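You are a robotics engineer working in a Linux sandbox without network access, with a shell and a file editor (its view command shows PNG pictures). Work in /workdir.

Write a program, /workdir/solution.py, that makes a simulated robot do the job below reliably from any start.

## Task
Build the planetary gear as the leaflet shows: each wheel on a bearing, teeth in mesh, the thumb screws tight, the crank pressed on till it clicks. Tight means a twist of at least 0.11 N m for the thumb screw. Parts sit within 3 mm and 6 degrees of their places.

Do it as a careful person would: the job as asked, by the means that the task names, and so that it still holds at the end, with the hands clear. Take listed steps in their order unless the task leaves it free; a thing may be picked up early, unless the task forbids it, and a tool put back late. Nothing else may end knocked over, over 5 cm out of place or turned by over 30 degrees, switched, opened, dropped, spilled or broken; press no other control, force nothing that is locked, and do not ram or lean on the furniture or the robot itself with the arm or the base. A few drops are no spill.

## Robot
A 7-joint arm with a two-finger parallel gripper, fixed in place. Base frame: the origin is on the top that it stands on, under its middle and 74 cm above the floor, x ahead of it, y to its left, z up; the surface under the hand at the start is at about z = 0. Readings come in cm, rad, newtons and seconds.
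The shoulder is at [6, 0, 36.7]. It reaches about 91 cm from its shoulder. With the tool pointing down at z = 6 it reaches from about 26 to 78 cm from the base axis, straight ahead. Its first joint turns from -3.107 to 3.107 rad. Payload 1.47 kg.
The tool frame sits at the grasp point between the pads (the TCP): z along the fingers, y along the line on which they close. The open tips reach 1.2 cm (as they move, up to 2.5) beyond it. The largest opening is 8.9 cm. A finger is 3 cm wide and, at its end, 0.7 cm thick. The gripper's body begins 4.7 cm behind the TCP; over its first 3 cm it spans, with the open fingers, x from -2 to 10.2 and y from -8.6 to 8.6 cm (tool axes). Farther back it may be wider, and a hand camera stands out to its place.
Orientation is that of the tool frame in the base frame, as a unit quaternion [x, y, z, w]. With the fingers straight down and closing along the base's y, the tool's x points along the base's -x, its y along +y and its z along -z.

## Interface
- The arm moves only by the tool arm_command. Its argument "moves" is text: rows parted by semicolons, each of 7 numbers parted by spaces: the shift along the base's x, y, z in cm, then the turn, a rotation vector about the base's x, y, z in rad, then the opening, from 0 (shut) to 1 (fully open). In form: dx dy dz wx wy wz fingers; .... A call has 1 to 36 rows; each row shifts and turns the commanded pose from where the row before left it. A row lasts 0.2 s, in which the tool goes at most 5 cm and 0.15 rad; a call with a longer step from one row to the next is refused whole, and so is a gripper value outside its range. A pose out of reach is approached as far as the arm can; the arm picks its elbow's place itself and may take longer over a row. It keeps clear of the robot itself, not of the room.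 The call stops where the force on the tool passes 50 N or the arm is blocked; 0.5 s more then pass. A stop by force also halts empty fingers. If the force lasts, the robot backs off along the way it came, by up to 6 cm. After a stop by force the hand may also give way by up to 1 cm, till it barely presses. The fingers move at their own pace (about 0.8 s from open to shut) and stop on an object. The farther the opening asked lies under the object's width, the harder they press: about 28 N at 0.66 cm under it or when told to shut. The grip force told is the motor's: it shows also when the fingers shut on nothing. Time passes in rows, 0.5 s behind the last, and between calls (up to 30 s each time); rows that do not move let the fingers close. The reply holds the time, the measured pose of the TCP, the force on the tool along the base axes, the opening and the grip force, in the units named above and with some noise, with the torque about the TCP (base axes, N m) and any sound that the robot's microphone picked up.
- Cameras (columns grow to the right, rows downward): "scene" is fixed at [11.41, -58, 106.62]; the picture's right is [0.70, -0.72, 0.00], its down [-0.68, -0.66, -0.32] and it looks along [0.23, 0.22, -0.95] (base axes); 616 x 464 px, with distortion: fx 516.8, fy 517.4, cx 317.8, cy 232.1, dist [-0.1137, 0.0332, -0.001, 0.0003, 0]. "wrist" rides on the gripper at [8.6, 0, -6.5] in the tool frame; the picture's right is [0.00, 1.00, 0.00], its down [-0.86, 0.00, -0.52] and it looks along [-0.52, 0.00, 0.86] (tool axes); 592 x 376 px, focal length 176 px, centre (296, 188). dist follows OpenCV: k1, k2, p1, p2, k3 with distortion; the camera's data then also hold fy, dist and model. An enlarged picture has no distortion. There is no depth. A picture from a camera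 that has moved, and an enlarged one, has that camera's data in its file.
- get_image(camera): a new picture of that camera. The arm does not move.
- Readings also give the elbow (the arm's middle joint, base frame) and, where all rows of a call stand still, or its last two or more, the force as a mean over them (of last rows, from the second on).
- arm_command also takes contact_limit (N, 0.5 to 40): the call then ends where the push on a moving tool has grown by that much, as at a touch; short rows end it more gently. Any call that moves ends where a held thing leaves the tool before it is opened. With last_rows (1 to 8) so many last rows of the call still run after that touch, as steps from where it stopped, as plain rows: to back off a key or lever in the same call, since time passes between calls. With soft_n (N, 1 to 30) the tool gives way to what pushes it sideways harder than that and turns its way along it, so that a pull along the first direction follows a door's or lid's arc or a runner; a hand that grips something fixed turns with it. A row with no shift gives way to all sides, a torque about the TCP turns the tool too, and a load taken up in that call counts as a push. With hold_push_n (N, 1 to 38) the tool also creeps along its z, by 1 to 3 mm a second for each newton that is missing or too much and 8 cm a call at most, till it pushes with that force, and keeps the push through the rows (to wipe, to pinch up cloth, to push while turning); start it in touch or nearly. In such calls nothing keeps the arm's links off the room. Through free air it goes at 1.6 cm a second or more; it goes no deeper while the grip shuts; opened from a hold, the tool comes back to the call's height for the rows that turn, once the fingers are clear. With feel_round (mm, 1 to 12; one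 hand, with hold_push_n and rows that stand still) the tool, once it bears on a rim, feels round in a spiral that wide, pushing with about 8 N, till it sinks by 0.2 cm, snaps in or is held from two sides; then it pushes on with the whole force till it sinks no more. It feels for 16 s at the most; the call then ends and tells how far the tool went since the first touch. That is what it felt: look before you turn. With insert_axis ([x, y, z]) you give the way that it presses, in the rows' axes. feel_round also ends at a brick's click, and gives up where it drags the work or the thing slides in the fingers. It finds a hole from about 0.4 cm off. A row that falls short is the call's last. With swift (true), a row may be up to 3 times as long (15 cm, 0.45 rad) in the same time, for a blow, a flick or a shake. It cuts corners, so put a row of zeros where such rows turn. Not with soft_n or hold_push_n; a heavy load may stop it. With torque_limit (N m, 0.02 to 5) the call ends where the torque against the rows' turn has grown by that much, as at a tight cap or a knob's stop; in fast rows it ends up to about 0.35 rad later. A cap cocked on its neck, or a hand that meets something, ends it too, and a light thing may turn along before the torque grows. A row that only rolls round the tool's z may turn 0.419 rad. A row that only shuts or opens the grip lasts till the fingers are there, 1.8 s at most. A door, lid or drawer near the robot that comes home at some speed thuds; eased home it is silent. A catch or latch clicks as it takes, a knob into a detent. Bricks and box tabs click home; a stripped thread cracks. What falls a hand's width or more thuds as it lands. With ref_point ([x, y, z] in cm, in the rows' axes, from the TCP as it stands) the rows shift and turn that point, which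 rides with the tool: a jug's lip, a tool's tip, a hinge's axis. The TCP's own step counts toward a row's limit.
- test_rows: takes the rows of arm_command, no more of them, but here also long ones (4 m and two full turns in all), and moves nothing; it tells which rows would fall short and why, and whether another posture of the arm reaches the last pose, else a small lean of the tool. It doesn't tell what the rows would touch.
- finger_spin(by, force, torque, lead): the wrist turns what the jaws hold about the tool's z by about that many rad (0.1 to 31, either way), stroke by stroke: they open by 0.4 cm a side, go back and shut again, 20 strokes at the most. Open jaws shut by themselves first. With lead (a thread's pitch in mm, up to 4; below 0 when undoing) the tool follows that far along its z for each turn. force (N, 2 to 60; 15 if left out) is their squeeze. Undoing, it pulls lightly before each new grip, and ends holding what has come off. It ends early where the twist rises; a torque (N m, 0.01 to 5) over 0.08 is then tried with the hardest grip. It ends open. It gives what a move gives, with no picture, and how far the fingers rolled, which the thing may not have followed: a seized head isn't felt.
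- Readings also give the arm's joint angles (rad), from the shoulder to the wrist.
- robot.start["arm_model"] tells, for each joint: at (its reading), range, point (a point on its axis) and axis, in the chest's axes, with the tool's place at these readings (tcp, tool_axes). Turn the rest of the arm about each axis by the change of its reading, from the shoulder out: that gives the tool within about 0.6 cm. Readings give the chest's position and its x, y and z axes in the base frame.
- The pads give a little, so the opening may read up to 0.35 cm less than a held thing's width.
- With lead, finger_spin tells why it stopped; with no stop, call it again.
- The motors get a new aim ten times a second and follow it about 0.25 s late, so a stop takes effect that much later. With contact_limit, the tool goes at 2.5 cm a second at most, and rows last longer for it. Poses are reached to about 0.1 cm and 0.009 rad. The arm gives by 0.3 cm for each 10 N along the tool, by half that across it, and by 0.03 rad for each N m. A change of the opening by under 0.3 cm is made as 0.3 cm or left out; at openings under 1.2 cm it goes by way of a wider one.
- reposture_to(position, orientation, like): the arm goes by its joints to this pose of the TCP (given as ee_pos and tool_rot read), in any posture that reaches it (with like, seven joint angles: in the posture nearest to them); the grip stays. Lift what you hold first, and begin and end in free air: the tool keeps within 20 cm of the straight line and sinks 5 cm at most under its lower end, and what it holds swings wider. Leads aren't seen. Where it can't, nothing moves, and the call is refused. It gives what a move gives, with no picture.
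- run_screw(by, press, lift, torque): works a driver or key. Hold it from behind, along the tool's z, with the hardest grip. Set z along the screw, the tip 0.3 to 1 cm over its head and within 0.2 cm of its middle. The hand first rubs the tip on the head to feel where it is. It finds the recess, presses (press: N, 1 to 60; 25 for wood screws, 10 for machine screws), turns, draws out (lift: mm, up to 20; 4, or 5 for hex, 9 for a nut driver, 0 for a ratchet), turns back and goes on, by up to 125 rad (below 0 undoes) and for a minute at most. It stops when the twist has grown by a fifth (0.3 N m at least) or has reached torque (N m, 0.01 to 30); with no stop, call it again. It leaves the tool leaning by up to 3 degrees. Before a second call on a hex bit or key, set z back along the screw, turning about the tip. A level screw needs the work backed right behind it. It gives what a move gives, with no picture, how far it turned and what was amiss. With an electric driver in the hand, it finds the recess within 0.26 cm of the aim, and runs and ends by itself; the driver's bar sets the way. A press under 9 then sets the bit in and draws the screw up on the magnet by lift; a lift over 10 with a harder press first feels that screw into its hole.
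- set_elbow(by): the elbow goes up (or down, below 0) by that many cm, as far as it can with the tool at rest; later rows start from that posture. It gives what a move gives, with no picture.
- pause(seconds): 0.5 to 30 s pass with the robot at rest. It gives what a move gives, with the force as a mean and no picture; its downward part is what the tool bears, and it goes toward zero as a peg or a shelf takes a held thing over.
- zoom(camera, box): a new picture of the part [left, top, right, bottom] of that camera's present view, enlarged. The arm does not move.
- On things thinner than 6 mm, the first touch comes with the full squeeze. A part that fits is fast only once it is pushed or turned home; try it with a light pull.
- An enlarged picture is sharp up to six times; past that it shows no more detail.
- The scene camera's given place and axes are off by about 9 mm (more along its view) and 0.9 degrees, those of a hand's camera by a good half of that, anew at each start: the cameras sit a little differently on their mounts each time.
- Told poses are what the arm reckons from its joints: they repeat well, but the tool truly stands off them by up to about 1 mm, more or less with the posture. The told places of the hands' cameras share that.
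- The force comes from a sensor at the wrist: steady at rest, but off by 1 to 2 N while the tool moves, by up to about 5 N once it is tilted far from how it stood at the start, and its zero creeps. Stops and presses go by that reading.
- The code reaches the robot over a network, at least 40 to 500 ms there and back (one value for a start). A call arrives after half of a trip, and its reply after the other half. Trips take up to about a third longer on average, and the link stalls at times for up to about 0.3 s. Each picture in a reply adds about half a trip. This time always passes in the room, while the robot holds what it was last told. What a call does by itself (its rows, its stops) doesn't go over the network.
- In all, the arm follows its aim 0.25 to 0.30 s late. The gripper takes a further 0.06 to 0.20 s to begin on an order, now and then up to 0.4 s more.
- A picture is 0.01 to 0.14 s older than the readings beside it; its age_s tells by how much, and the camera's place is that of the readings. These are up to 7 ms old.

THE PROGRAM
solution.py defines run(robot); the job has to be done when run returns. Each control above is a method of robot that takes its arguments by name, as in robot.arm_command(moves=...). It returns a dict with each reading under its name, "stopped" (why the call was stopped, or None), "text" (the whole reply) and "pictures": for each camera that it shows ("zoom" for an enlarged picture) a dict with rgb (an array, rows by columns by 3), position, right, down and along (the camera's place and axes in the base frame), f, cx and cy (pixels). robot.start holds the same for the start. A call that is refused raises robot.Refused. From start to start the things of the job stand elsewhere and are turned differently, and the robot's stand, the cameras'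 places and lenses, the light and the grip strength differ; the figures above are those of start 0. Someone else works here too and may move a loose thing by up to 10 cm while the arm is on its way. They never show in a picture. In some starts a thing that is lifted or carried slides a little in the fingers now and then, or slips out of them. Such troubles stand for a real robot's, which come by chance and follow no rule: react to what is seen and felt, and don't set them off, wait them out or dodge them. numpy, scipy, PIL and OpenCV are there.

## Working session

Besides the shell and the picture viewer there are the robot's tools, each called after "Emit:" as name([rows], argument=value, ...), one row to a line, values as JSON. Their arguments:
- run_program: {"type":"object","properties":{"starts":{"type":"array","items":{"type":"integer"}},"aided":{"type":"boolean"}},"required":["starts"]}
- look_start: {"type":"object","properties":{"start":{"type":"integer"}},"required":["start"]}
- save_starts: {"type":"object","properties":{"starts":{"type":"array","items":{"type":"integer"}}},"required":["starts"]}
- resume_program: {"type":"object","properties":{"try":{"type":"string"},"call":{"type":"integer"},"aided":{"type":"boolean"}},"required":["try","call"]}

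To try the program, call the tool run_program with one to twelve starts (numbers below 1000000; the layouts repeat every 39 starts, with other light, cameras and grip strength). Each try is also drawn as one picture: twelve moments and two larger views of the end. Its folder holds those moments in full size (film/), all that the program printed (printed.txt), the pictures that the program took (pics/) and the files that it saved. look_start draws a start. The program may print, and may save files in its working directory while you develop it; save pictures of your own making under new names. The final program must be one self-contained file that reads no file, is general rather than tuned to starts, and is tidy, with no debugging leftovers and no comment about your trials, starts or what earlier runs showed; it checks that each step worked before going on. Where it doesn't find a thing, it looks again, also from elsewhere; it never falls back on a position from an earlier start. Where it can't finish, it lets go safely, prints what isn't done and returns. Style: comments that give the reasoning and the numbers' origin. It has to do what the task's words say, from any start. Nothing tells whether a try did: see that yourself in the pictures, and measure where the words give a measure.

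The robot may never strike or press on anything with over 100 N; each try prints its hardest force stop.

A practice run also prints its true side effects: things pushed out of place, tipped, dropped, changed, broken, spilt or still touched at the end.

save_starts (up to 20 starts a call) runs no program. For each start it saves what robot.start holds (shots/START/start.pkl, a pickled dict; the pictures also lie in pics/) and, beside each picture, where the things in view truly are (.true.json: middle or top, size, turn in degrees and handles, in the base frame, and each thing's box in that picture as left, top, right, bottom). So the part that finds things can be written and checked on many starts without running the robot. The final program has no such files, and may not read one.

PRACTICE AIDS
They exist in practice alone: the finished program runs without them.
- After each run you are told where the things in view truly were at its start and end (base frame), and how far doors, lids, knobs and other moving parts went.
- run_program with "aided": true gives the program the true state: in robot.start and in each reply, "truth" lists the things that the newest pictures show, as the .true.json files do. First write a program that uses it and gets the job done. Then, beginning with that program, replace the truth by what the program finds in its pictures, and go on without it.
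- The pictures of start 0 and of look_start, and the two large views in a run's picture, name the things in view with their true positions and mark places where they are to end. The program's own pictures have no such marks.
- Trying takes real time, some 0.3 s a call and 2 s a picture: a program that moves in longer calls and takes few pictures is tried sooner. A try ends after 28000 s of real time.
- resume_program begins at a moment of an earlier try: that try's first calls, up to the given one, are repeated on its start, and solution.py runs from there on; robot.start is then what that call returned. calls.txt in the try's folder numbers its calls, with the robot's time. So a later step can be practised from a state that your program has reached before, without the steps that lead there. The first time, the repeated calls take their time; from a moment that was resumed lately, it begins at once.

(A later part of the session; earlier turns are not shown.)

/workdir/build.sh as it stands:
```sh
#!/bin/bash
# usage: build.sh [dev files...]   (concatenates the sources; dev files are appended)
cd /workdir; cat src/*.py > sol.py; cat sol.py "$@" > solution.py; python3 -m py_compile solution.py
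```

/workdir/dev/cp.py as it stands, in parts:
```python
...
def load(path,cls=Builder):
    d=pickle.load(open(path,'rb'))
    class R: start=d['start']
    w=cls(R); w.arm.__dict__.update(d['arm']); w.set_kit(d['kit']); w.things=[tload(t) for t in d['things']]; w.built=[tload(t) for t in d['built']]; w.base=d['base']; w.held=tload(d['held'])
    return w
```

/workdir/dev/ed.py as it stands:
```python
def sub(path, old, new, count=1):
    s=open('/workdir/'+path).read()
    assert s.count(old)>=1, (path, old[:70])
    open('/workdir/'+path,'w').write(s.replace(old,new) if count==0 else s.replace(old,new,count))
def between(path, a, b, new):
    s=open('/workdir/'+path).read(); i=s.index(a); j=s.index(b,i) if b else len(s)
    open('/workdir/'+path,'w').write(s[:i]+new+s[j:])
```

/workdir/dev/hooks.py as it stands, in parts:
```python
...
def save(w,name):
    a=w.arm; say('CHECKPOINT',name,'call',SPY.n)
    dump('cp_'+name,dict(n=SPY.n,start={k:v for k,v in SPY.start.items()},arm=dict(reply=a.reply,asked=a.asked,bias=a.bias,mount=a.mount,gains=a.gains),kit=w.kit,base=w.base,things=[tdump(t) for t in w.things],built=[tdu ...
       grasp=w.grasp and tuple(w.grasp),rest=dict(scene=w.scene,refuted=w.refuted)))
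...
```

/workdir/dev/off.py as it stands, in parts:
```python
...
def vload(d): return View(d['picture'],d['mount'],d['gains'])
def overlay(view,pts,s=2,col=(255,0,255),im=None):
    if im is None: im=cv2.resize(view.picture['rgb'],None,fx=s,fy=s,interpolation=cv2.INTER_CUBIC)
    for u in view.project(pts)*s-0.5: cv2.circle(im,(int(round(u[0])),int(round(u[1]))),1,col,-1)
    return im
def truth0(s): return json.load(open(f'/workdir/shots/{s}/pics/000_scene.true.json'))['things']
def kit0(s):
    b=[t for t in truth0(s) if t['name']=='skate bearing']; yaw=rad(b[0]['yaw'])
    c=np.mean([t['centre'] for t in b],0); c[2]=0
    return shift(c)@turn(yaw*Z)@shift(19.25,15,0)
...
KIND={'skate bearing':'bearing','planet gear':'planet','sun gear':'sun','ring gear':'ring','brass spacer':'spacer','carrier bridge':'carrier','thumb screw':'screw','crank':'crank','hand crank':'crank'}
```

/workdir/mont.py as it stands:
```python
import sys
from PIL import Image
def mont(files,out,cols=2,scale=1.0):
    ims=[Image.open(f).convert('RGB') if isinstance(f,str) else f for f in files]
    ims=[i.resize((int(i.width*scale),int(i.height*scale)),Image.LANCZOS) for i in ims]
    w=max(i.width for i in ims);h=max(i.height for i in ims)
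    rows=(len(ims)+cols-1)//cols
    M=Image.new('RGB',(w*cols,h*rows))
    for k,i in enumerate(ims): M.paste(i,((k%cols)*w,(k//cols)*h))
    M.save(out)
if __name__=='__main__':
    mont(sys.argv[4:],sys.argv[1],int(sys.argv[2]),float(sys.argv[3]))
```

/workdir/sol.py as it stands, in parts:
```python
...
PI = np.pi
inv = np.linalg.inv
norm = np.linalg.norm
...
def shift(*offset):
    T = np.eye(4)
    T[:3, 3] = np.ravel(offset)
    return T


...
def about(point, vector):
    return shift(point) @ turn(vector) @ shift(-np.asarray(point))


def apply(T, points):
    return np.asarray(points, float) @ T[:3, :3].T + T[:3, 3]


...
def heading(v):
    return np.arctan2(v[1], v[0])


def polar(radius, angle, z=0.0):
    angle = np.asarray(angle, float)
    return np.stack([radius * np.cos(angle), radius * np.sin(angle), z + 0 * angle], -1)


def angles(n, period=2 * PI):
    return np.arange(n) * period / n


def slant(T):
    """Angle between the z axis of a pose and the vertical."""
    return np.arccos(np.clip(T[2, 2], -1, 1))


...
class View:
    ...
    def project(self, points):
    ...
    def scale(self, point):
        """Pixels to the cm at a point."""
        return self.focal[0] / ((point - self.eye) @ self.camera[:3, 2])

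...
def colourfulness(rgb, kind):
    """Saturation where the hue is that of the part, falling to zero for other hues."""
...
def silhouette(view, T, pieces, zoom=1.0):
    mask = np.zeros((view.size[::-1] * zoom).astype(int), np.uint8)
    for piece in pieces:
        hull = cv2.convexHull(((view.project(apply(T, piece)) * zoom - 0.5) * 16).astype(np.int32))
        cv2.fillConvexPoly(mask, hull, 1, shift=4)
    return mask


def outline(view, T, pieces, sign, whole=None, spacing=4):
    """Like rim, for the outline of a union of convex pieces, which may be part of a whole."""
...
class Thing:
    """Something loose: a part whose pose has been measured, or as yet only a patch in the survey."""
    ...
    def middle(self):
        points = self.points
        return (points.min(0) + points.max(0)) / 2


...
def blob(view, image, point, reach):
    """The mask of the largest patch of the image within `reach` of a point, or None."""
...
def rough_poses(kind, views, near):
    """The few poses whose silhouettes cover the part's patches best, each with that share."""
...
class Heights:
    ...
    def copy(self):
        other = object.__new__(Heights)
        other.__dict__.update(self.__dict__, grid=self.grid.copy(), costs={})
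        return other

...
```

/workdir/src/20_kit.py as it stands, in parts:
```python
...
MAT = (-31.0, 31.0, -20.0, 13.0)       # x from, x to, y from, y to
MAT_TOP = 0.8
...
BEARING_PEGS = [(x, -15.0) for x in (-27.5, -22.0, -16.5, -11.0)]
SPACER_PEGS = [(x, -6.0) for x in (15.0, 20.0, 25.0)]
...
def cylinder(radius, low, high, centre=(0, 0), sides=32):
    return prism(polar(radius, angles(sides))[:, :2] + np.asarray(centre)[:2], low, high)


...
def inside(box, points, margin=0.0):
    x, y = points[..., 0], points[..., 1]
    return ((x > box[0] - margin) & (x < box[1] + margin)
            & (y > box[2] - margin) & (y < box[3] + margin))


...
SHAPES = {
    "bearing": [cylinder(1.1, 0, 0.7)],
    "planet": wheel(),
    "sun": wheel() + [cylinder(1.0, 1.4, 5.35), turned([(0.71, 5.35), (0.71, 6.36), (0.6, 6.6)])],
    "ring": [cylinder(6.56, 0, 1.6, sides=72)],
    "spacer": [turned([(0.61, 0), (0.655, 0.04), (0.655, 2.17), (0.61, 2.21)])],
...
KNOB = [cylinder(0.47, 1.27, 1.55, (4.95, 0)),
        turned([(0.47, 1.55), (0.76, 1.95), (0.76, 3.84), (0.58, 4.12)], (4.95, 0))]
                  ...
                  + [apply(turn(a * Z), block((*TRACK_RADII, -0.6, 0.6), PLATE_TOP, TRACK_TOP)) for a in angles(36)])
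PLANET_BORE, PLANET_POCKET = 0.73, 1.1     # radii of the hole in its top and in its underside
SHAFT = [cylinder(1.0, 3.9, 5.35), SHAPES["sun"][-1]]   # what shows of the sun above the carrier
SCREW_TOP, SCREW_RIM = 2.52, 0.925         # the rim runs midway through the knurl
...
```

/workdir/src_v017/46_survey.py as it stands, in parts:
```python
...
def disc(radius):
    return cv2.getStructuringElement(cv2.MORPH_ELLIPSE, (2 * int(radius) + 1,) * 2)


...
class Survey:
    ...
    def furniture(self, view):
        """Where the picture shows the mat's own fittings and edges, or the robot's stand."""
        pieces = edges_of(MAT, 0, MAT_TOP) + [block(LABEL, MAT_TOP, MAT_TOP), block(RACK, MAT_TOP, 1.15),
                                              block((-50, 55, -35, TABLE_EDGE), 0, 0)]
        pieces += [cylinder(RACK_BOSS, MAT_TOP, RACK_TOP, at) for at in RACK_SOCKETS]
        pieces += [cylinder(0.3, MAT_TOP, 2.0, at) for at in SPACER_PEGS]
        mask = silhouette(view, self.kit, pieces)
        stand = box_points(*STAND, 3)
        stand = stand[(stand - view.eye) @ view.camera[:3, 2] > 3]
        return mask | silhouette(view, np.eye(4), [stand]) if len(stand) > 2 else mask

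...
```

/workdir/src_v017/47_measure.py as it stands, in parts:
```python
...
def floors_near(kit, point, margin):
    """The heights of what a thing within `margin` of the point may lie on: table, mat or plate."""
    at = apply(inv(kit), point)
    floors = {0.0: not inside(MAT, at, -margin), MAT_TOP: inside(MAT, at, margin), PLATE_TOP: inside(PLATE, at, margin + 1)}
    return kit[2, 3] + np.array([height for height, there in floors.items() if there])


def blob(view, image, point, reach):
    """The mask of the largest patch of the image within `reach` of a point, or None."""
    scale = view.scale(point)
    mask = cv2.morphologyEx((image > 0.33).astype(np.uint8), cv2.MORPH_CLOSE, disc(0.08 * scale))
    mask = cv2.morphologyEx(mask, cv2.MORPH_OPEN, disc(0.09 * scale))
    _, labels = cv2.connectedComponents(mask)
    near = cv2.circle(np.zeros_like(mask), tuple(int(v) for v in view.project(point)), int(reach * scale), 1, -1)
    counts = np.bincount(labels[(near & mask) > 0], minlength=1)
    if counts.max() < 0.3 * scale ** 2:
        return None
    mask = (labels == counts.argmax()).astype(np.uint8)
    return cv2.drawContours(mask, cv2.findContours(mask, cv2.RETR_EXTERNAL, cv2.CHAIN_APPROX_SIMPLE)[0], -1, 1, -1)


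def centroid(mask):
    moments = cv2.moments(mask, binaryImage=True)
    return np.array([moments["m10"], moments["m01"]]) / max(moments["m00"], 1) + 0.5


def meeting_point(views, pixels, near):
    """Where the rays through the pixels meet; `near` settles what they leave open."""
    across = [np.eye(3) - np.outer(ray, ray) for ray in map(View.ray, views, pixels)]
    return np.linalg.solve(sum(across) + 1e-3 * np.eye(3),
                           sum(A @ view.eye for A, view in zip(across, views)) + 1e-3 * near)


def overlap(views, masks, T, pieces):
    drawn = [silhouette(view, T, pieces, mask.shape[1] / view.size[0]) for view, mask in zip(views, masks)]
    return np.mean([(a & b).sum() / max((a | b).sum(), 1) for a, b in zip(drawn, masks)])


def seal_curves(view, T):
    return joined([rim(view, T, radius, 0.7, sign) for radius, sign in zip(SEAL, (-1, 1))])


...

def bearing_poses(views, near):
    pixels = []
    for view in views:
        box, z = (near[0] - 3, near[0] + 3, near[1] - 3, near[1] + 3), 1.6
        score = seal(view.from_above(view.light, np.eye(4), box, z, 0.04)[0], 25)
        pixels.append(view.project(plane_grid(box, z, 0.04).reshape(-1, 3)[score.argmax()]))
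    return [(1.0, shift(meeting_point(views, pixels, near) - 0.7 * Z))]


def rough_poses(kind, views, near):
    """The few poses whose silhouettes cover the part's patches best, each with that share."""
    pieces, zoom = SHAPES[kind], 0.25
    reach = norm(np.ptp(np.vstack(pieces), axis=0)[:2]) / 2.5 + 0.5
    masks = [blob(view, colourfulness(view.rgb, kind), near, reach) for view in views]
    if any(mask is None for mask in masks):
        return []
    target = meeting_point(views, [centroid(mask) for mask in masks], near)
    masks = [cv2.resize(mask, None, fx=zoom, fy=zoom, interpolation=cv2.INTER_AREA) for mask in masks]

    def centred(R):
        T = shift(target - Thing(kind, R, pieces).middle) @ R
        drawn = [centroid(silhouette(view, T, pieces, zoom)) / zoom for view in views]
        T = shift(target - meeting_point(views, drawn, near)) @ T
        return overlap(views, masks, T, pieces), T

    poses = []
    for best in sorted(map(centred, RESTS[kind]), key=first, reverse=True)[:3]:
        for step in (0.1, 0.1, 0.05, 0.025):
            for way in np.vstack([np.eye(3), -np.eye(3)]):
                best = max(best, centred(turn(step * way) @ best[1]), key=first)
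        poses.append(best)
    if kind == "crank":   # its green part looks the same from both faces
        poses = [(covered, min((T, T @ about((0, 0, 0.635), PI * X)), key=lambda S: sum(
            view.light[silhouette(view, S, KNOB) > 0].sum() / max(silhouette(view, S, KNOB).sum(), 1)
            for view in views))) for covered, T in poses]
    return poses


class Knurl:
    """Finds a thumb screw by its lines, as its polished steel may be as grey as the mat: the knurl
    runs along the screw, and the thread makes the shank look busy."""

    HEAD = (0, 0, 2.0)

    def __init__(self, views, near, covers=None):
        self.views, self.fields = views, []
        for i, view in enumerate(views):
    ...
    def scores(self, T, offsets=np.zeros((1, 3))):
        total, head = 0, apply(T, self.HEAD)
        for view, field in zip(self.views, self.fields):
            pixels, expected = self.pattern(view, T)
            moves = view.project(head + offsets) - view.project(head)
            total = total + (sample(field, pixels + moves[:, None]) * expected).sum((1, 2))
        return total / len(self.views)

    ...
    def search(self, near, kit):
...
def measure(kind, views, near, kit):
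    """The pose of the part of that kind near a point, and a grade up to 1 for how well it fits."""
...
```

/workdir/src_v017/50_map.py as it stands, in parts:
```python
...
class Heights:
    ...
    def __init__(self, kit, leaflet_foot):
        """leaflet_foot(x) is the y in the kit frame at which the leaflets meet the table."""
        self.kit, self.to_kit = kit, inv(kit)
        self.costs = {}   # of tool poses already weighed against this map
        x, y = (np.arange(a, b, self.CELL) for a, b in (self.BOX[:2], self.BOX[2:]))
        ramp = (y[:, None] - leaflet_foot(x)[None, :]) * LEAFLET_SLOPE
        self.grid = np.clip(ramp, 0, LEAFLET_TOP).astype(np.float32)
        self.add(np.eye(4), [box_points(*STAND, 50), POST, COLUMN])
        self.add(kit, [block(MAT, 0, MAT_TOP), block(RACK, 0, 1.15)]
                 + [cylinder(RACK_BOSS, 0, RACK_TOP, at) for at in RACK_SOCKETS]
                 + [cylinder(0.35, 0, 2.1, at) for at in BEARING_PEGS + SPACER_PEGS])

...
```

View /workdir/v/a.png

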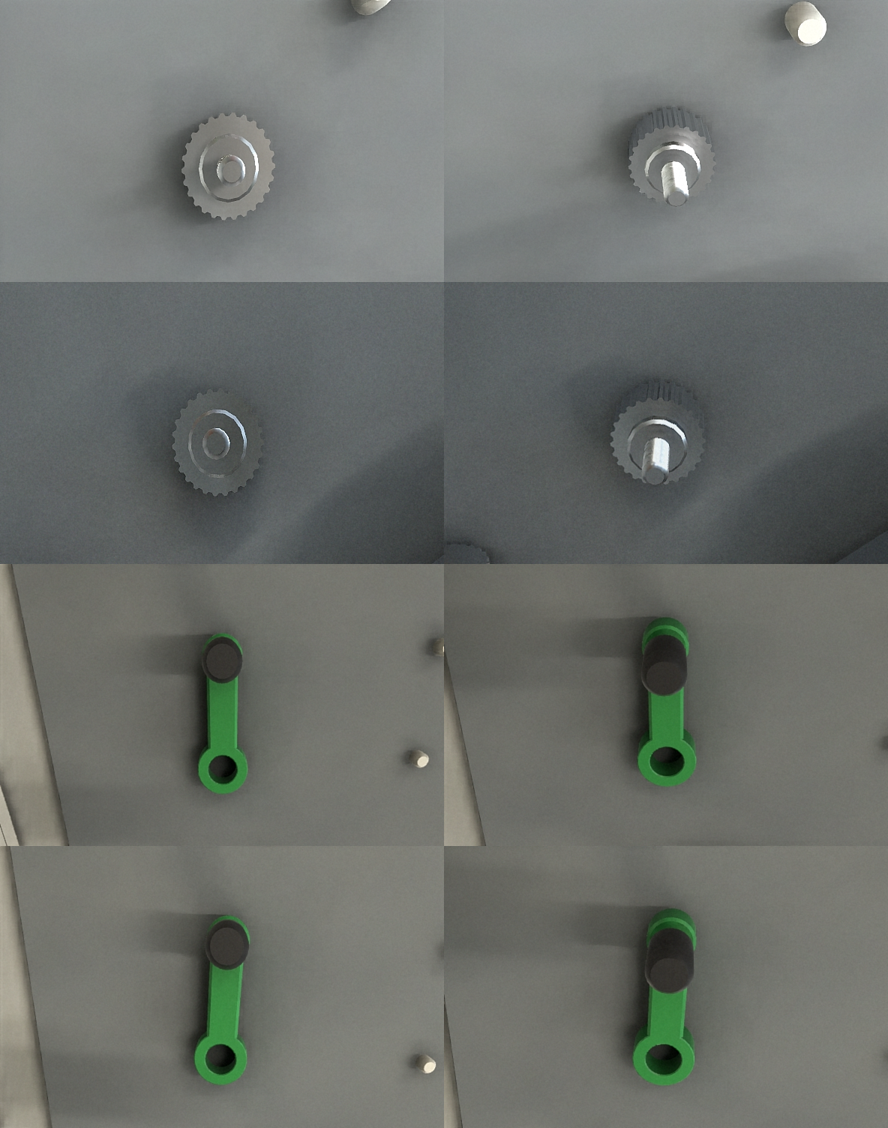

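```bash
cd /workdir && cat > /tmp/p2.py <<'EOF'
import sys; sys.path.insert(0,'/workdir/dev')
from ed import *
M='src/47_measure.py'
between(M,"    @staticmethod\n    def pattern(view, T):","    def scores(",'''    @staticmethod
    def side_marks(view, T):
        """Groups of points, each with weights for lines along the screw and for any lines."""
        facing = heading(apply(inv(T), view.eye) - Knurl.HEAD)
        round_it = facing + np.arcsin(np.linspace(-0.93, 0.93, 14))
        side, head, shank = polar(1, facing + PI / 2), np.linspace(1.57, 2.45, 6), np.linspace(0.1, 1.1, 8)
        groups = [(polar(0.95, round_it, z), 1, 0) for z in head]
        groups += [(polar(0.95, round_it, z), -0.8, 0) for z in (1.33, 1.43, 2.59, 2.69)]
        groups += [(np.outer([-r, r], side) + z * Z, -0.8, 0) for r in (1.08, 1.2) for z in head]
        groups += [(np.outer([-0.15, 0, 0.15], side) + z * Z, 0, 1.5) for z in shank]
        groups += [(np.outer([-0.42, 0.42], side) + z * Z, 0, -1.2) for z in shank[:5]]
        return groups + [(np.outer([-0.15, 0, 0.15], side) - 0.2 * Z, 0, -1.2)]

    # Likewise for a screw that stands on its head, with lines round it: the collar's and the tip's
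    # rims are smooth, the head's is notched, and the faces between them are blank.
    END_MARKS = [(polar(radius, angles(40), z), lined, busy) for radius, z, lined, busy in (
        (0.2, 0.02, 0.6, 0.6), (0.57, 1.28, 1.8, 0), (0.76, 1.5, 0, -1.0), (SCREW_RIM, 1.5, -0.9, 2.2), (1.15, 1.5, 0, -1.8))]

    def pattern(self, view, T):
        """Pixels, with weights for the direction of the lines there and for their presence."""
        upturned = T[2, 2] < -0.9
        groups = self.END_MARKS if upturned else self.side_marks(view, T)
        points = np.vstack([group[0] for group in groups])
        lined, busy = np.vstack([np.tile(group[1:], (len(group[0]), 1)) for group in groups]).T
        pixels = view.project(apply(T, points))
        way = (view.project(apply(T, points + 0.1 * (np.cross(Z, points) if upturned else Z))) - pixels) @ [1, 1j]
        doubled = -lined * (way / np.maximum(abs(way), 1e-6)) ** 2
        return pixels, np.c_[doubled.real, doubled.imag, busy] / 120

''')
EOF
python3 /tmp/p2.py && ./build.sh && cat > dev/t_scr.py <<'EOF'
import sys; sys.path.insert(0,'/workdir/dev')
from off import *
import re
rows=[]
for f in sorted(glob.glob('/workdir/runs/017_*/ex*.pkl')):
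    d=pickle.load(open(f,'rb'))
    if d['kind'] not in sys.argv[1].split(','): continue
    t=object.__new__(Thing); t.__dict__.update(d['thing']); kit=d['kit']
    near=t.middle if t.measured else np.r_[t.middle[:2],floors_near(kit,t.middle,0).max()+0.8]
    views=[vload(v) for v in d['views']]
    K=Knurl(views,near); T,g=K.search(near,kit)
    old=d['pose']
    print(f[18:],d['kind'],'g %.2f'%g,'tilt',round(np.degrees(slant(T))),apply(inv(kit),T[:3,3]).round(2),'old tilt',None if old is None else round(np.degrees(slant(old))),'moved',None if old is None else round(norm((T-old)[:3,3]),2),flush=True)
EOF
time python3 dev/t_scr.py screw > /tmp/scr.txt; wc -l /tmp/scr.txt; awk '$6>150 || $4<0.62' /tmp/scr.txt | cut -c1-130
```

```text
131 /tmp/scr.txt
start10/ex1003.pkl screw g 0.24 tilt 64 [ 41.58 -24.68   0.22] old tilt 64 moved 0.0
start10/ex1008.pkl screw g 0.25 tilt 64 [ 44.91 -25.15   0.21] old tilt 64 moved 0.0
start10/ex790.pkl screw g 1.01 tilt 180 [12.89 -2.68  3.29] old tilt 64 moved 2.68
start10/ex802.pkl screw g 0.34 tilt 90 [ -5.54 -13.21   1.75] old tilt 90 moved 0.0
start10/ex814.pkl screw g 0.44 tilt 180 [-10.92 -15.     3.31] old tilt 64 moved 2.74
start10/ex822.pkl screw g 0.42 tilt 180 [-16.45 -14.96   3.31] old tilt 64 moved 2.7
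start10/ex830.pkl screw g 0.56 tilt 171 [-22.01 -14.95   3.14] old tilt 64 moved 2.55
start10/ex838.pkl screw g 0.58 tilt 166 [-27.17 -14.61   3.11] old tilt 64 moved 2.66
start10/ex847.pkl screw g 1.09 tilt 180 [12.87 -2.67  3.35] old tilt 64 moved 2.77
start10/ex851.pkl screw g 0.54 tilt 172 [-27.51 -14.92   3.22] old tilt 64 moved 2.65
start10/ex855.pkl screw g 0.58 tilt 166 [-10.68 -14.64   3.06] old tilt 64 moved 2.56
start10/ex859.pkl screw g 0.56 tilt 171 [-22.04 -14.95   3.18] old tilt 64 moved 2.56
start10/ex863.pkl screw g 0.56 tilt 171 [-16.53 -14.95   3.15] old tilt 64 moved 2.54
start10/ex897.pkl screw g 0.22 tilt 180 [59.37 -2.39  2.52] old tilt 90 moved 2.86
start10/ex901.pkl screw g 0.20 tilt 64 [59.81 -9.23  0.21] old tilt 64 moved 0.0
start10/ex905.pkl screw g 0.22 tilt 64 [59.97 -4.73  0.21] old tilt 64 moved 0.0
start10/ex909.pkl screw g 1.12 tilt 180 [12.87 -2.68  3.35] old tilt 64 moved 2.74
start10/ex913.pkl screw g 0.46 tilt 170 [-10.57 -14.89   2.97] old tilt 64 moved 2.33
start10/ex918.pkl screw g 0.58 tilt 166 [-27.22 -14.61   3.1 ] old tilt 64 moved 2.63
start10/ex922.pkl screw g 0.60 tilt 164 [-21.76 -14.61   3.05] old tilt 64 moved 2.6
start10/ex926.pkl screw g 0.55 tilt 171 [-16.52 -14.95   3.05] old tilt 64 moved 2.51
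start10/ex936.pkl screw g 1.05 tilt 180 [12.9  -2.67  3.33] old tilt 64 moved 2.74
start10/ex946.pkl screw g 0.34 tilt 90 [ -5.45 -13.27   1.75] old tilt 90 moved 0.0
start10/ex958.pkl screw g 0.58 tilt 172 [-11.01 -14.92   3.19] old tilt 64 moved 2.61
start10/ex962.pkl screw g 0.57 tilt 165 [-16.05 -14.88   3.07] old tilt 64 moved 2.69
start10/ex974.pkl screw g 0.58 tilt 164 [-22.07 -14.47   3.12] old tilt 64 moved 2.68
start10/ex978.pkl screw g 0.57 tilt 167 [-27.58 -14.51   3.13] old tilt 64 moved 2.65
start10/ex987.pkl screw g 0.32 tilt 90 [-2.03 -8.75  3.75] old tilt 90 moved 0.0
start17/ex464.pkl screw g 0.49 tilt 176 [-11.   -14.98   3.23] old tilt 64 moved 2.64
start4/ex818.pkl screw g 0.27 tilt 90 [ 1.37 -5.58  1.75] old tilt 90 moved 0.0
start4/ex842.pkl screw g 0.48 tilt 173 [-21.93 -15.01   3.31] old tilt 64 moved 2.7
start4/ex850.pkl screw g 0.48 tilt 170 [-11.02 -14.65   3.01] old tilt 64 moved 2.24
start4/ex860.pkl screw g 0.37 tilt 180 [-27.4  -14.95   3.3 ] old tilt 64 moved 2.68
start4/ex868.pkl screw g 0.48 tilt 167 [-16.6  -14.67   2.91] old tilt 64 moved 2.17
start4/ex936.pkl screw g 0.46 tilt 168 [-16.56 -14.67   2.92] old tilt 64 moved 2.18
start4/ex940.pkl screw g 0.41 tilt 180 [-21.91 -14.99   3.28] old tilt 64 moved 2.74
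start4/ex992.pkl screw g 0.45 tilt 175 [-11.02 -15.01   3.24] old tilt 64 moved 2.64
start45/ex1000.pkl screw g 0.48 tilt 166 [-21.9  -14.61   3.01] old tilt 64 moved 2.51
start45/ex1004.pkl screw g 0.49 tilt 166 [-16.44 -14.59   3.01] old tilt 64 moved 2.51
start45/ex1039.pkl screw g 0.11 tilt 90 [58.91 -3.04  0.96] old tilt 90 moved 0.0
start45/ex1043.pkl screw g 0.12 tilt 180 [ 60.42 -13.21   2.53] old tilt 90 moved 3.67
start45/ex1047.pkl screw g 0.95 tilt 180 [12.01  3.36  3.33] old tilt 64 moved 2.75
start45/ex1052.pkl screw g 0.32 tilt 180 [-27.6  -15.03   3.3 ] old tilt 64 moved 2.69
start45/ex1056.pkl screw g 0.33 tilt 180 [-11.12 -15.03   3.32] old tilt 64 moved 2.71
start45/ex1060.pkl screw g 0.22 tilt 90 [  8.43 -14.16   1.75] old tilt 90 moved 0.0
start45/ex1064.pkl screw g 0.33 tilt 180 [-22.09 -15.01   3.32] old tilt 64 moved 2.71
start45/ex1068.pkl screw g 0.37 tilt 174 [-16.51 -14.98   3.42] old tilt 64 moved 2.78
start45/ex1077.pkl screw g 0.26 tilt 64 [  8.91 -13.97   1.  ] old tilt 64 moved 0.0
start45/ex1085.pkl screw g 0.34 tilt 180 [-10.89 -15.01   3.31] old tilt 64 moved 2.72
start45/ex1089.pkl screw g 0.39 tilt 167 [-16.11 -14.75   3.1 ] old tilt 64 moved 2.65
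start45/ex1095.pkl screw g 0.88 tilt 180 [12.02  3.39  3.34] old tilt 64 moved 2.72
start45/ex1109.pkl screw g 0.49 tilt 171 [-21.98 -15.03   3.12] old tilt 64 moved 2.52
start45/ex1113.pkl screw g 0.34 tilt 180 [-27.33 -15.1    3.31] old tilt 64 moved 2.72
start45/ex804.pkl screw g 0.85 tilt 180 [12.02  3.38  3.32] old tilt 64 moved 2.71
start45/ex930.pkl screw g 0.34 tilt 180 [-16.6  -15.11   3.33] old tilt 64 moved 2.74
start45/ex939.pkl screw g 0.33 tilt 180 [-11.13 -15.03   3.31] old tilt 64 moved 2.74
start45/ex949.pkl screw g 0.34 tilt 180 [-27.59 -14.99   3.32] old tilt 64 moved 2.75
start45/ex957.pkl screw g 0.22 tilt 90 [  8.43 -14.12   1.76] old tilt 90 moved 0.0
start45/ex965.pkl screw g 0.34 tilt 180 [-22.11 -15.01   3.31] old tilt 64 moved 2.7
start45/ex974.pkl screw g 0.91 tilt 180 [12.04  3.39  3.31] old tilt 64 moved 2.7
start45/ex988.pkl screw g 0.25 tilt 64 [  9.1 -14.    1. ] old tilt 64 moved 0.0
start45/ex992.pkl screw g 0.33 tilt 180 [-10.9  -15.03   3.31] old tilt 64 moved 2.73
start45/ex996.pkl screw g 0.34 tilt 180 [-27.32 -15.08   3.33] old tilt 64 moved 2.74
real	3m40.335s
user	3m23.022s
sys	0m1.326s
```

```bash
cd /workdir && cat > /tmp/p3.py <<'EOF'
import sys; sys.path.insert(0,'/workdir/dev')
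from ed import *
M='src/47_measure.py'
sub(M,"(0.2, 0.02, 0.6, 0.6), (0.57, 1.28, 1.8, 0), (0.76, 1.5, 0, -1.0), (SCREW_RIM, 1.5, -0.9, 2.2), (1.15, 1.5, 0, -1.8))]",
      "(0.2, 0.02, 0.5, 0.5), (0.57, 1.28, 1.6, 0), (0.76, 1.5, 0, -0.9), (SCREW_RIM, 1.5, -0.9, 2.1),\n        (1.15, 1.5, 0, -1.7))]")
between(M,"def overlap(","def seal_curves",'')
between(M,"    def centred(R):","    poses = []",'''    def drawn(T):
        green = [silhouette(view, T, pieces, zoom) for view in views]
        if kind == "crank" and T[2, 2] > 0.7:   # its knob hides the end of it
            return [mask & ~silhouette(view, T, KNOB, zoom) for view, mask in zip(views, green)]
        return green

    def centred(R):
        T = shift(target - Thing(kind, R, pieces).middle) @ R
        T = shift(target - meeting_point(views, [centroid(mask) / zoom for mask in drawn(T)], near)) @ T
        return np.mean([(a & b).sum() / max((a | b).sum(), 1) for a, b in zip(drawn(T), masks)]), T

''')
sub(M,"        green = [silhouette(view, T, pieces, zoom) for view in views]","        whole = [silhouette(view, T, pieces, zoom) for view in views]")
sub(M,"zip(views, green)]\n        return green","zip(views, whole)]\n        return whole")
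EOF
python3 /tmp/p3.py && ./build.sh && grep -n "overlap(" src/* dev/*.py; cat > dev/t_ex.py <<'EOF'
import sys; sys.path.insert(0,'/workdir/dev')
from off import *
for f in sorted(glob.glob('/workdir/runs/'+(sys.argv[2] if len(sys.argv)>2 else '017')+'_*/ex*.pkl')):
    d=pickle.load(open(f,'rb'))
    if d['kind'] not in sys.argv[1].split(','): continue
    t=object.__new__(Thing); t.__dict__.update(d['thing']); kit=d['kit']
    near=t.middle if t.measured else np.r_[t.middle[:2],floors_near(kit,t.middle,0).max()+0.8]
    views=[vload(v) for v in d['views']]
    T,g=measure(d['kind'],views,near,kit); old=d['pose']
    if T is None: print(f[18:],'none'); continue
    print(f[18:],d['kind'],'g %.2f'%g,'tilt',round(np.degrees(slant(T))),apply(inv(kit),T[:3,3]).round(2),'old tilt',None if old is None else round(np.degrees(slant(old))),'moved',None if old is None else round(norm((T-old)[:3,3]),2),flush=True)
EOF
python3 dev/t_ex.py crank
python3 - <<'EOF'
import sys; sys.path.insert(0,'/workdir/dev')
from off import *
d=pickle.load(open('/workdir/runs/017_start10/ex830.pkl','rb'))
Image.fromarray(np.hstack([v['picture']['rgb'] for v in d['views']])).resize((888,282)).save('/workdir/v/a.png')
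print(vload(d['views'][0]).scale(d['pose'][:3,3])*.75)
EOF
```

```text
start0/ex538.pkl crank g 0.89 tilt 94 [ 14.81 -19.92   2.02] old tilt 94 moved 0.0
start0/ex811.pkl crank g 0.90 tilt 97 [ 14.75 -19.96   2.14] old tilt 97 moved 0.0
start0/ex830.pkl crank g 0.91 tilt 89 [19.47  2.28  2.1 ] old tilt 89 moved 0.01
start0/ex851.pkl crank g 0.90 tilt 0 [  0.6  -12.36   0.88] old tilt 0 moved 0.0
start10/ex56.pkl crank g 0.94 tilt 89 [ -0.62 -15.05   2.15] old tilt 89 moved 0.0
start13/ex405.pkl crank g 0.93 tilt 91 [ -1.05 -14.64   2.09] old tilt 91 moved 0.0
start13/ex489.pkl crank g 0.93 tilt 90 [ -1.09 -14.63   1.97] old tilt 90 moved 0.0
start13/ex816.pkl crank g 0.92 tilt 90 [ -1.11 -14.63   2.03] old tilt 90 moved 0.0
start13/ex835.pkl crank g 0.91 tilt 90 [19.65  2.42  2.17] old tilt 90 moved 0.0
start13/ex860.pkl crank g 0.92 tilt 0 [  2.45 -12.27   0.86] old tilt 0 moved 0.0
start17/ex638.pkl crank g 0.95 tilt 89 [  7.63 -16.46   2.11] old tilt 89 moved 0.0
start17/ex869.pkl crank g 0.93 tilt 89 [  7.62 -16.49   2.19] old tilt 89 moved 0.0
start17/ex893.pkl crank g 0.76 tilt 175 [  3.17 -13.14   2.08] old tilt 0 moved 1.28
start19/ex417.pkl crank g 0.93 tilt 90 [  9.2  -19.08   2.05] old tilt 90 moved 0.0
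start19/ex849.pkl crank g 0.95 tilt 91 [  9.16 -19.08   2.08] old tilt 91 moved 0.0
start19/ex869.pkl crank g 0.87 tilt 0 [23.03  1.42  0.86] old tilt 0 moved 0.01
start2/ex824.pkl crank g 0.93 tilt 89 [  4.84 -13.3    2.01] old tilt 89 moved 0.0
start2/ex845.pkl crank g 0.78 tilt 175 [  3.17 -13.36   2.01] old tilt 0 moved 1.22
start4/ex1013.pkl crank g 0.79 tilt 180 [18.97  4.61  2.29] old tilt 0 moved 1.41
start4/ex1043.pkl crank g 0.88 tilt 0 [19.89  4.87  0.87] old tilt 0 moved 0.01
start4/ex107.pkl crank g 0.89 tilt 88 [-23.78 -18.51   1.97] old tilt 88 moved 0.0
start4/ex1071.pkl crank g 0.87 tilt 0 [20.08  4.86  0.88] old tilt 0 moved 0.02
start4/ex932.pkl crank g 0.91 tilt 91 [-23.8  -18.54   2.16] old tilt 91 moved 0.0
start4/ex957.pkl crank g 0.90 tilt 110 [-23.83 -20.1    2.07] old tilt 76 moved 0.26
start4/ex970.pkl crank g 0.91 tilt 110 [-23.84 -20.1    2.1 ] old tilt 110 moved 0.0
start4/ex988.pkl crank g 0.88 tilt 97 [-13.9  -20.62   1.33] old tilt 97 moved 0.0
start45/ex353.pkl crank g 0.92 tilt 89 [  4.42 -11.65   2.1 ] old tilt 89 moved 0.0
start51/ex463.pkl crank g 0.92 tilt 90 [13.7   4.53  2.1 ] old tilt 88 moved 0.03
start51/ex806.pkl crank g 0.93 tilt 90 [13.73  4.49  2.11] old tilt 90 moved 0.0
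start51/ex826.pkl crank g 0.93 tilt 91 [16.2   6.93  2.08] old tilt 91 moved 0.01
start51/ex851.pkl crank g 0.90 tilt 0 [ -1.04 -12.93   0.84] old tilt 0 moved 0.04
start8/ex772.pkl crank g 0.90 tilt 91 [-6.94 11.87  2.06] old tilt 91 moved 0.0
start8/ex793.pkl crank g 0.93 tilt 90 [25.82  1.08  2.09] old tilt 90 moved 0.0
start8/ex813.pkl crank g 0.77 tilt 180 [14.9   5.1   2.17] old tilt 0 moved 1.31
start8/ex860.pkl crank g 0.54 tilt 164 [15.26  4.04  3.64] old tilt 93 moved 2.86
start8/ex905.pkl crank g 0.51 tilt 173 [14.83  4.03  3.78] old tilt 91 moved 2.99
start8/ex909.pkl crank g 0.33 tilt 159 [38.04 -0.28  2.63] old tilt 146 moved 1.0
start8/ex915.pkl crank g 0.48 tilt 162 [15.12  4.03  4.28] old tilt 92 moved 2.89
start8/ex925.pkl crank g 0.32 tilt 158 [38.01  0.44  2.72] old tilt 155 moved 0.35
47.15609919653536
```

View /workdir/v/a.png

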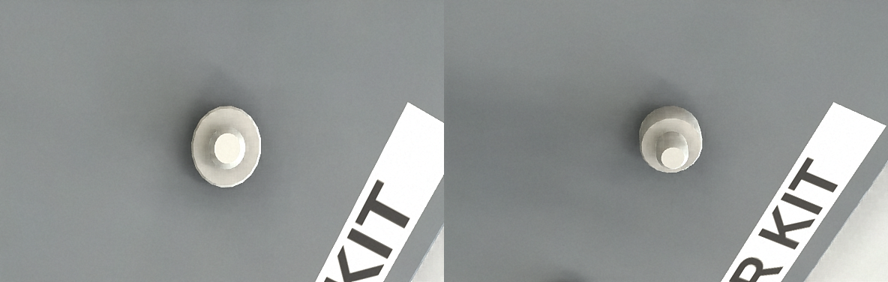

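```bash
cd /workdir && cat > /tmp/t2.py <<'EOF'
import sys; sys.path.insert(0,'/workdir/dev')
from off import *
ims=[]
for f in ('017_start8/ex860','017_start17/ex893','017_start8/ex813'):
    d=pickle.load(open(f'/workdir/runs/{f}.pkl','rb'))
    t=object.__new__(Thing); t.__dict__.update(d['thing']); kit=d['kit']
    near=t.middle if t.measured else np.r_[t.middle[:2],floors_near(kit,t.middle,0).max()+0.8]
    views=[vload(v) for v in d['views']]
    ps=rough_poses('crank',views,near)
    for c,T in ps: print(f,round(c,2),round(np.degrees(slant(T))),apply(inv(kit),T[:3,3]))
    T=ps[0][1]; row=[]
    for v in views:
        m=blob(v,colourfulness(v.rgb,'crank'),near,3.5); im=v.picture['rgb'].copy(); im[m>0,2]=200
        row.append(overlay(v,apply(T,np.vstack([outline(v,T,p,0)[0] for p in (SHAPES['crank'],KNOB)])),1,im=im))
    ims.append(np.hstack(row))
Image.fromarray(np.vstack(ims)).resize((888,846)).save('v/a.png')
EOF
python3 /tmp/t2.py
```

```text
017_start8/ex860 0.65 168 [14.911  4.004  3.785]
017_start8/ex860 0.59 90 [17.945  3.364  3.685]
017_start8/ex860 0.58 94 [13.628  3.309  2.409]
017_start17/ex893 0.82 179 [  3.196 -13.169   2.198]
017_start17/ex893 0.82 178 [  3.218 -13.178   2.137]
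017_start17/ex893 0.66 96 [  4.205 -13.583   1.254]
017_start8/ex813 0.86 174 [14.801  5.106  2.183]
017_start8/ex813 0.86 174 [14.954  5.085  1.931]
017_start8/ex813 0.68 85 [15.816  4.977  1.599]
```

View /workdir/v/a.png

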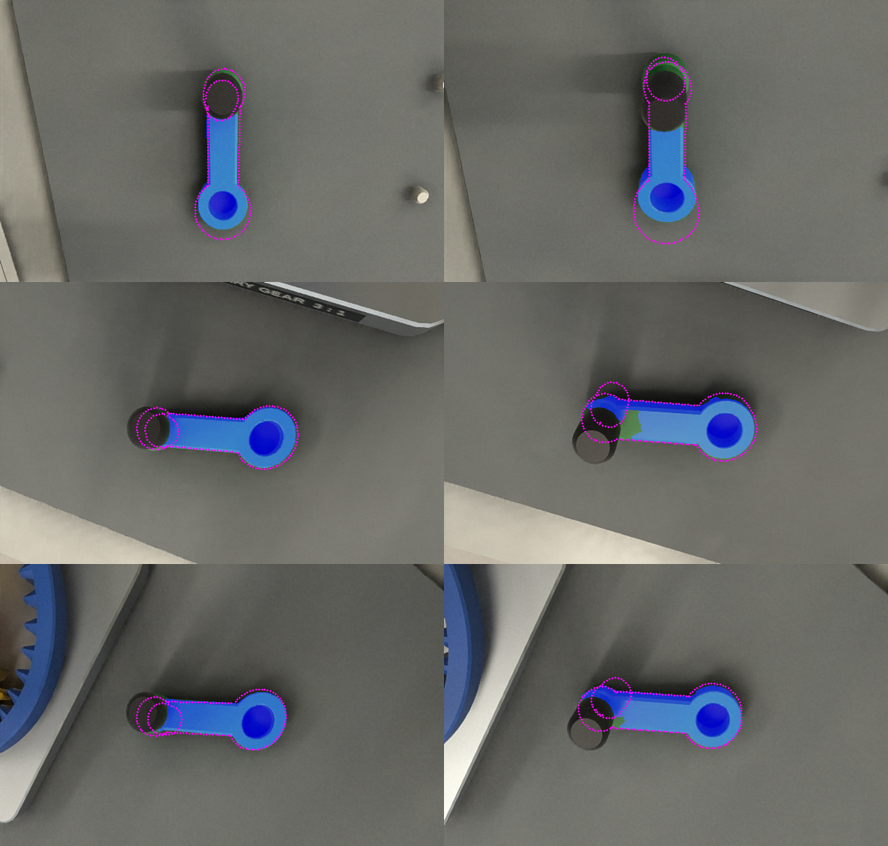

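```bash
cd /workdir && cat > /tmp/p4.py <<'EOF'
import sys; sys.path.insert(0,'/workdir/dev')
from ed import *
M='src/47_measure.py'
between(M,"def blob(","def centroid",'''def blob(view, kind, point, reach):
    """The mask of the largest patch of a part's colour within `reach` of a point, or None. For the
    crank it holds all of them, as its knob can cut it in two."""
    scale, mask = view.scale(point), (colourfulness(view.rgb, kind) > 0.33).astype(np.uint8)
    mask = cv2.morphologyEx(cv2.morphologyEx(mask, cv2.MORPH_CLOSE, disc(0.08 * scale)), cv2.MORPH_OPEN, disc(0.09 * scale))
    _, labels = cv2.connectedComponents(mask)
    near = cv2.circle(np.zeros_like(mask), tuple(int(v) for v in view.project(point)), int(reach * scale), 1, -1)
    counts = np.bincount(labels[(near & mask) > 0], minlength=1)
    if counts.max() < 0.3 * scale ** 2:
        return None
    mask = np.isin(labels, counts.nonzero() if kind == "crank" else counts.argmax()).astype(np.uint8)
    return cv2.drawContours(mask, cv2.findContours(mask, cv2.RETR_EXTERNAL, cv2.CHAIN_APPROX_SIMPLE)[0], -1, 1, -1)


''')
sub(M,"[blob(view, colourfulness(view.rgb, kind), near, reach) for view in views]","[blob(view, kind, near, reach) for view in views]")
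between(M,'''    if kind == "crank":   # its green part''',"class Knurl",'''    return [(covered, knob_side(views, T) if kind == "crank" else T) for covered, T in poses]


''')
sub(M,"def bearing_poses(",'''def knob_side(views, T):
    """A lying crank's green outline is the same from both faces; its knob is where it is dark."""
    def brightness(S):
        masks = [silhouette(view, S, KNOB) for view in views]
        return sum((view.light * mask).sum() / max(mask.sum(), 1) for view, mask in zip(views, masks))

    return T if T[2, 2] > 0.7 else min(T, T @ about((0, 0, 0.635), PI * X), key=brightness)


def bearing_poses(''')
sub('src/46_survey.py',"        pieces += [cylinder(0.3, MAT_TOP, 2.0, at) for at in SPACER_PEGS]\n","        pieces += PEGS\n")
sub('src/50_map.py',"                 + [cylinder(0.35, 0, 2.1, at) for at in BEARING_PEGS + SPACER_PEGS])","                 + PEGS)")
sub('src/20_kit.py',"PLANET_BORE, PLANET_POCKET =",'''PEGS = ([cylinder(0.35, MAT_TOP, 2.1, at) for at in BEARING_PEGS + SPACER_PEGS]
        + [cylinder(0.78, MAT_TOP, 1.4, at) for at in BEARING_PEGS])
PLANET_BORE, PLANET_POCKET =''')
EOF
python3 /tmp/p4.py && ./build.sh && python3 dev/t_ex.py crank | awk '$4<0.88 || $NF>0.1'
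```

```text
start17/ex893.pkl crank g 0.82 tilt 0 [  3.15 -13.18   0.88] old tilt 0 moved 0.07
start19/ex869.pkl crank g 0.87 tilt 0 [23.03  1.42  0.86] old tilt 0 moved 0.01
start2/ex845.pkl crank g 0.83 tilt 0 [  3.14 -13.39   0.84] old tilt 0 moved 0.04
start4/ex1013.pkl crank g 0.85 tilt 0 [18.98  4.59  0.88] old tilt 0 moved 0.0
start4/ex1071.pkl crank g 0.87 tilt 0 [20.08  4.86  0.88] old tilt 0 moved 0.02
start4/ex957.pkl crank g 0.90 tilt 110 [-23.83 -20.1    2.07] old tilt 76 moved 0.26
start8/ex813.pkl crank g 0.86 tilt 0 [14.9   5.09  0.88] old tilt 0 moved 0.02
start8/ex860.pkl crank g 0.82 tilt 0 [14.73  4.02  0.88] old tilt 93 moved 4.45
start8/ex905.pkl crank g 0.80 tilt 0 [14.73  4.    0.88] old tilt 91 moved 4.41
start8/ex909.pkl crank g 0.32 tilt 14 [38.37  0.1   1.18] old tilt 146 moved 2.15
start8/ex915.pkl crank g 0.82 tilt 0 [14.75  4.    0.88] old tilt 92 moved 4.54
start8/ex925.pkl crank g 0.32 tilt 10 [38.34  0.3   1.15] old tilt 155 moved 1.75
```

```bash
cd /workdir && python3 - <<'EOF'
import sys; sys.path.insert(0,'/workdir/dev')
from off import *
for s in range(20):
    kit=kit0(s); out=[]
    for t in truth0(s):
        if KIND.get(t['name']) in('screw','spacer','planet','crank','sun','carrier'):
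            at=apply(inv(kit),t['centre'])
            if not inside(MAT,at,-1.5) and at[0]<35: out.append(f"{KIND[t['name']][:4]}({at[0]:.1f},{at[1]:.1f},{at[2]:.1f})")
    print(s,'kit',kit[:2,3].round(0),round(np.degrees(heading(kit[:3,0]))),' '.join(out))
print([t for t in truth0(5) if t['name']=='thumb screw'][0])
EOF
grep -n "plan\|TROUBLE\|examine.*screw" runs/017_start15/log.txt | tail -22 | cut -c1-170
```

```text
0 kit [ 40. -29.] -45 plan(-32.0,-21.5,1.1) spac(24.1,-18.6,1.9) spac(32.5,-13.7,1.1) plan(8.2,11.6,1.5) spac(32.1,-3.9,1.1) sun(-13.7,-21.5,3.8)
1 kit [ 40. -29.] -45 plan(-31.2,-20.8,1.2) spac(32.8,-7.1,0.6) spac(14.5,14.5,1.1) scre(-0.2,-20.0,1.7) scre(21.8,12.1,1.7)
2 kit [ 33. -36.] -45 plan(-9.4,-21.6,1.1) spac(31.9,-10.2,1.1) sun(-31.2,-21.6,3.7) scre(30.2,-13.2,1.7) scre(31.3,-5.0,1.0)
3 kit [48. -7.] 0 plan(-15.3,-21.5,1.2) plan(-1.4,11.7,1.5) spac(25.9,-20.8,1.1) scre(22.1,11.5,1.7)
4 kit [ 33. -36.] -45 plan(4.1,-21.2,1.2) spac(10.0,-21.2,0.6) sun(-4.9,-21.4,3.8) scre(13.8,-18.6,1.7)
5 kit [ 33. -36.] -45 plan(10.0,-19.0,1.5) scre(-16.1,-21.3,0.9) scre(29.6,2.1,1.7)
6 kit [48. -2.] 0 spac(-11.8,-19.1,1.9) plan(11.2,-20.8,1.3) spac(15.5,14.9,0.6) sun(29.6,-13.2,4.1)
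7 kit [48. -2.] 0 plan(-31.8,-20.4,1.2) scre(8.7,-20.1,1.0)
8 kit [44. -2.] 0 plan(0.2,-21.0,1.2) sun(-13.9,-21.7,3.7) scre(3.9,12.0,1.7) scre(20.3,-20.1,1.0)
9 kit [48. -7.] 0 plan(0.4,11.8,1.5) spac(-5.6,-19.9,1.9) spac(30.3,-17.8,1.9) scre(32.1,-7.0,0.9)
10 kit [48. -7.] 0 spac(22.2,-21.4,0.7) plan(1.7,-19.5,1.5) sun(11.9,-19.4,4.1) scre(26.7,-21.6,0.9)
11 kit [44. -2.] 0 plan(-17.8,-20.3,1.4) spac(-0.1,-19.1,1.9) carr(-3.4,13.8,1.0) scre(20.8,-20.8,0.9)
12 kit [12. 48.] 90 plan(-32.5,-20.9,0.7) spac(-1.8,-19.8,1.9) spac(29.8,-14.4,1.9) sun(23.2,-18.8,4.1)
13 kit [ 33. -36.] -45 plan(-7.7,-20.5,1.4) sun(4.7,-21.7,3.7)
14 kit [48. -7.] 0 plan(-10.4,-21.6,1.1) scre(30.3,-12.8,1.7) scre(11.7,12.7,1.7)
15 kit [ 33. -36.] -45 plan(-16.5,-21.6,1.2) spac(15.1,-19.0,1.9) sun(10.2,-22.5,3.6) scre(24.7,-21.6,0.9)
16 kit [48.  3.] 0 plan(-10.2,-21.1,1.2) spac(6.5,-18.5,1.9) plan(15.9,-21.4,1.2) spac(-0.7,-21.4,1.1) sun(1.4,12.5,4.1)
17 kit [ 33. -36.] -45 spac(-2.3,-21.3,0.6) plan(-5.0,14.0,1.2) plan(6.8,13.5,1.4) carr(16.1,12.9,1.2)
18 kit [ 33. -36.] -45 spac(0.1,12.4,1.9) plan(-5.6,14.0,1.2) spac(26.8,-19.4,1.9) plan(10.6,-21.7,1.1) scre(31.8,-10.7,0.9)
19 kit [ 40. -29.] -45 spac(0.1,14.8,0.6) plan(-14.1,-21.1,1.2) spac(29.5,3.4,1.9) scre(29.9,-10.6,1.7) scre(30.2,-2.8,1.7)
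{'name': 'thumb screw', 'centre': [6.3, -39.5, 0.9], 'size': [1.9, 1.9, 2.5], 'yaw': -83.0, 'tilt': 90, 'foot_top_z': [-0.2, 2.0], 'box': [229, 298, 242, 311]}
1120:# plan screw lying None
1121:# plan screw direct None
1122:# plan screw lying None
1123:# TROUBLE the fingers cannot get at the screw
1134:# examine 763 screw 0.76 merit 1.91 [ 23.84 -23.11   0.21] tilt 64.17
1135:# plan screw direct None
1136:# plan screw lying None
1137:# plan screw direct None
1138:# plan screw lying None
1139:# TROUBLE the fingers cannot get at the screw
1150:# examine 772 screw 0.77 merit 1.92 [ 23.86 -23.13   0.21] tilt 64.17
1151:# plan screw direct None
1152:# plan screw lying None
1153:# plan screw direct None
1154:# plan screw lying None
1155:# TROUBLE the fingers cannot get at the screw
1166:# examine 781 screw 0.89 merit 1.88 [ 23.86 -23.1    0.2 ] tilt 64.17
1167:# plan screw direct None
1168:# plan screw lying None
1169:# plan screw direct None
1170:# plan screw lying None
1171:# TROUBLE the fingers cannot get at the screw
```

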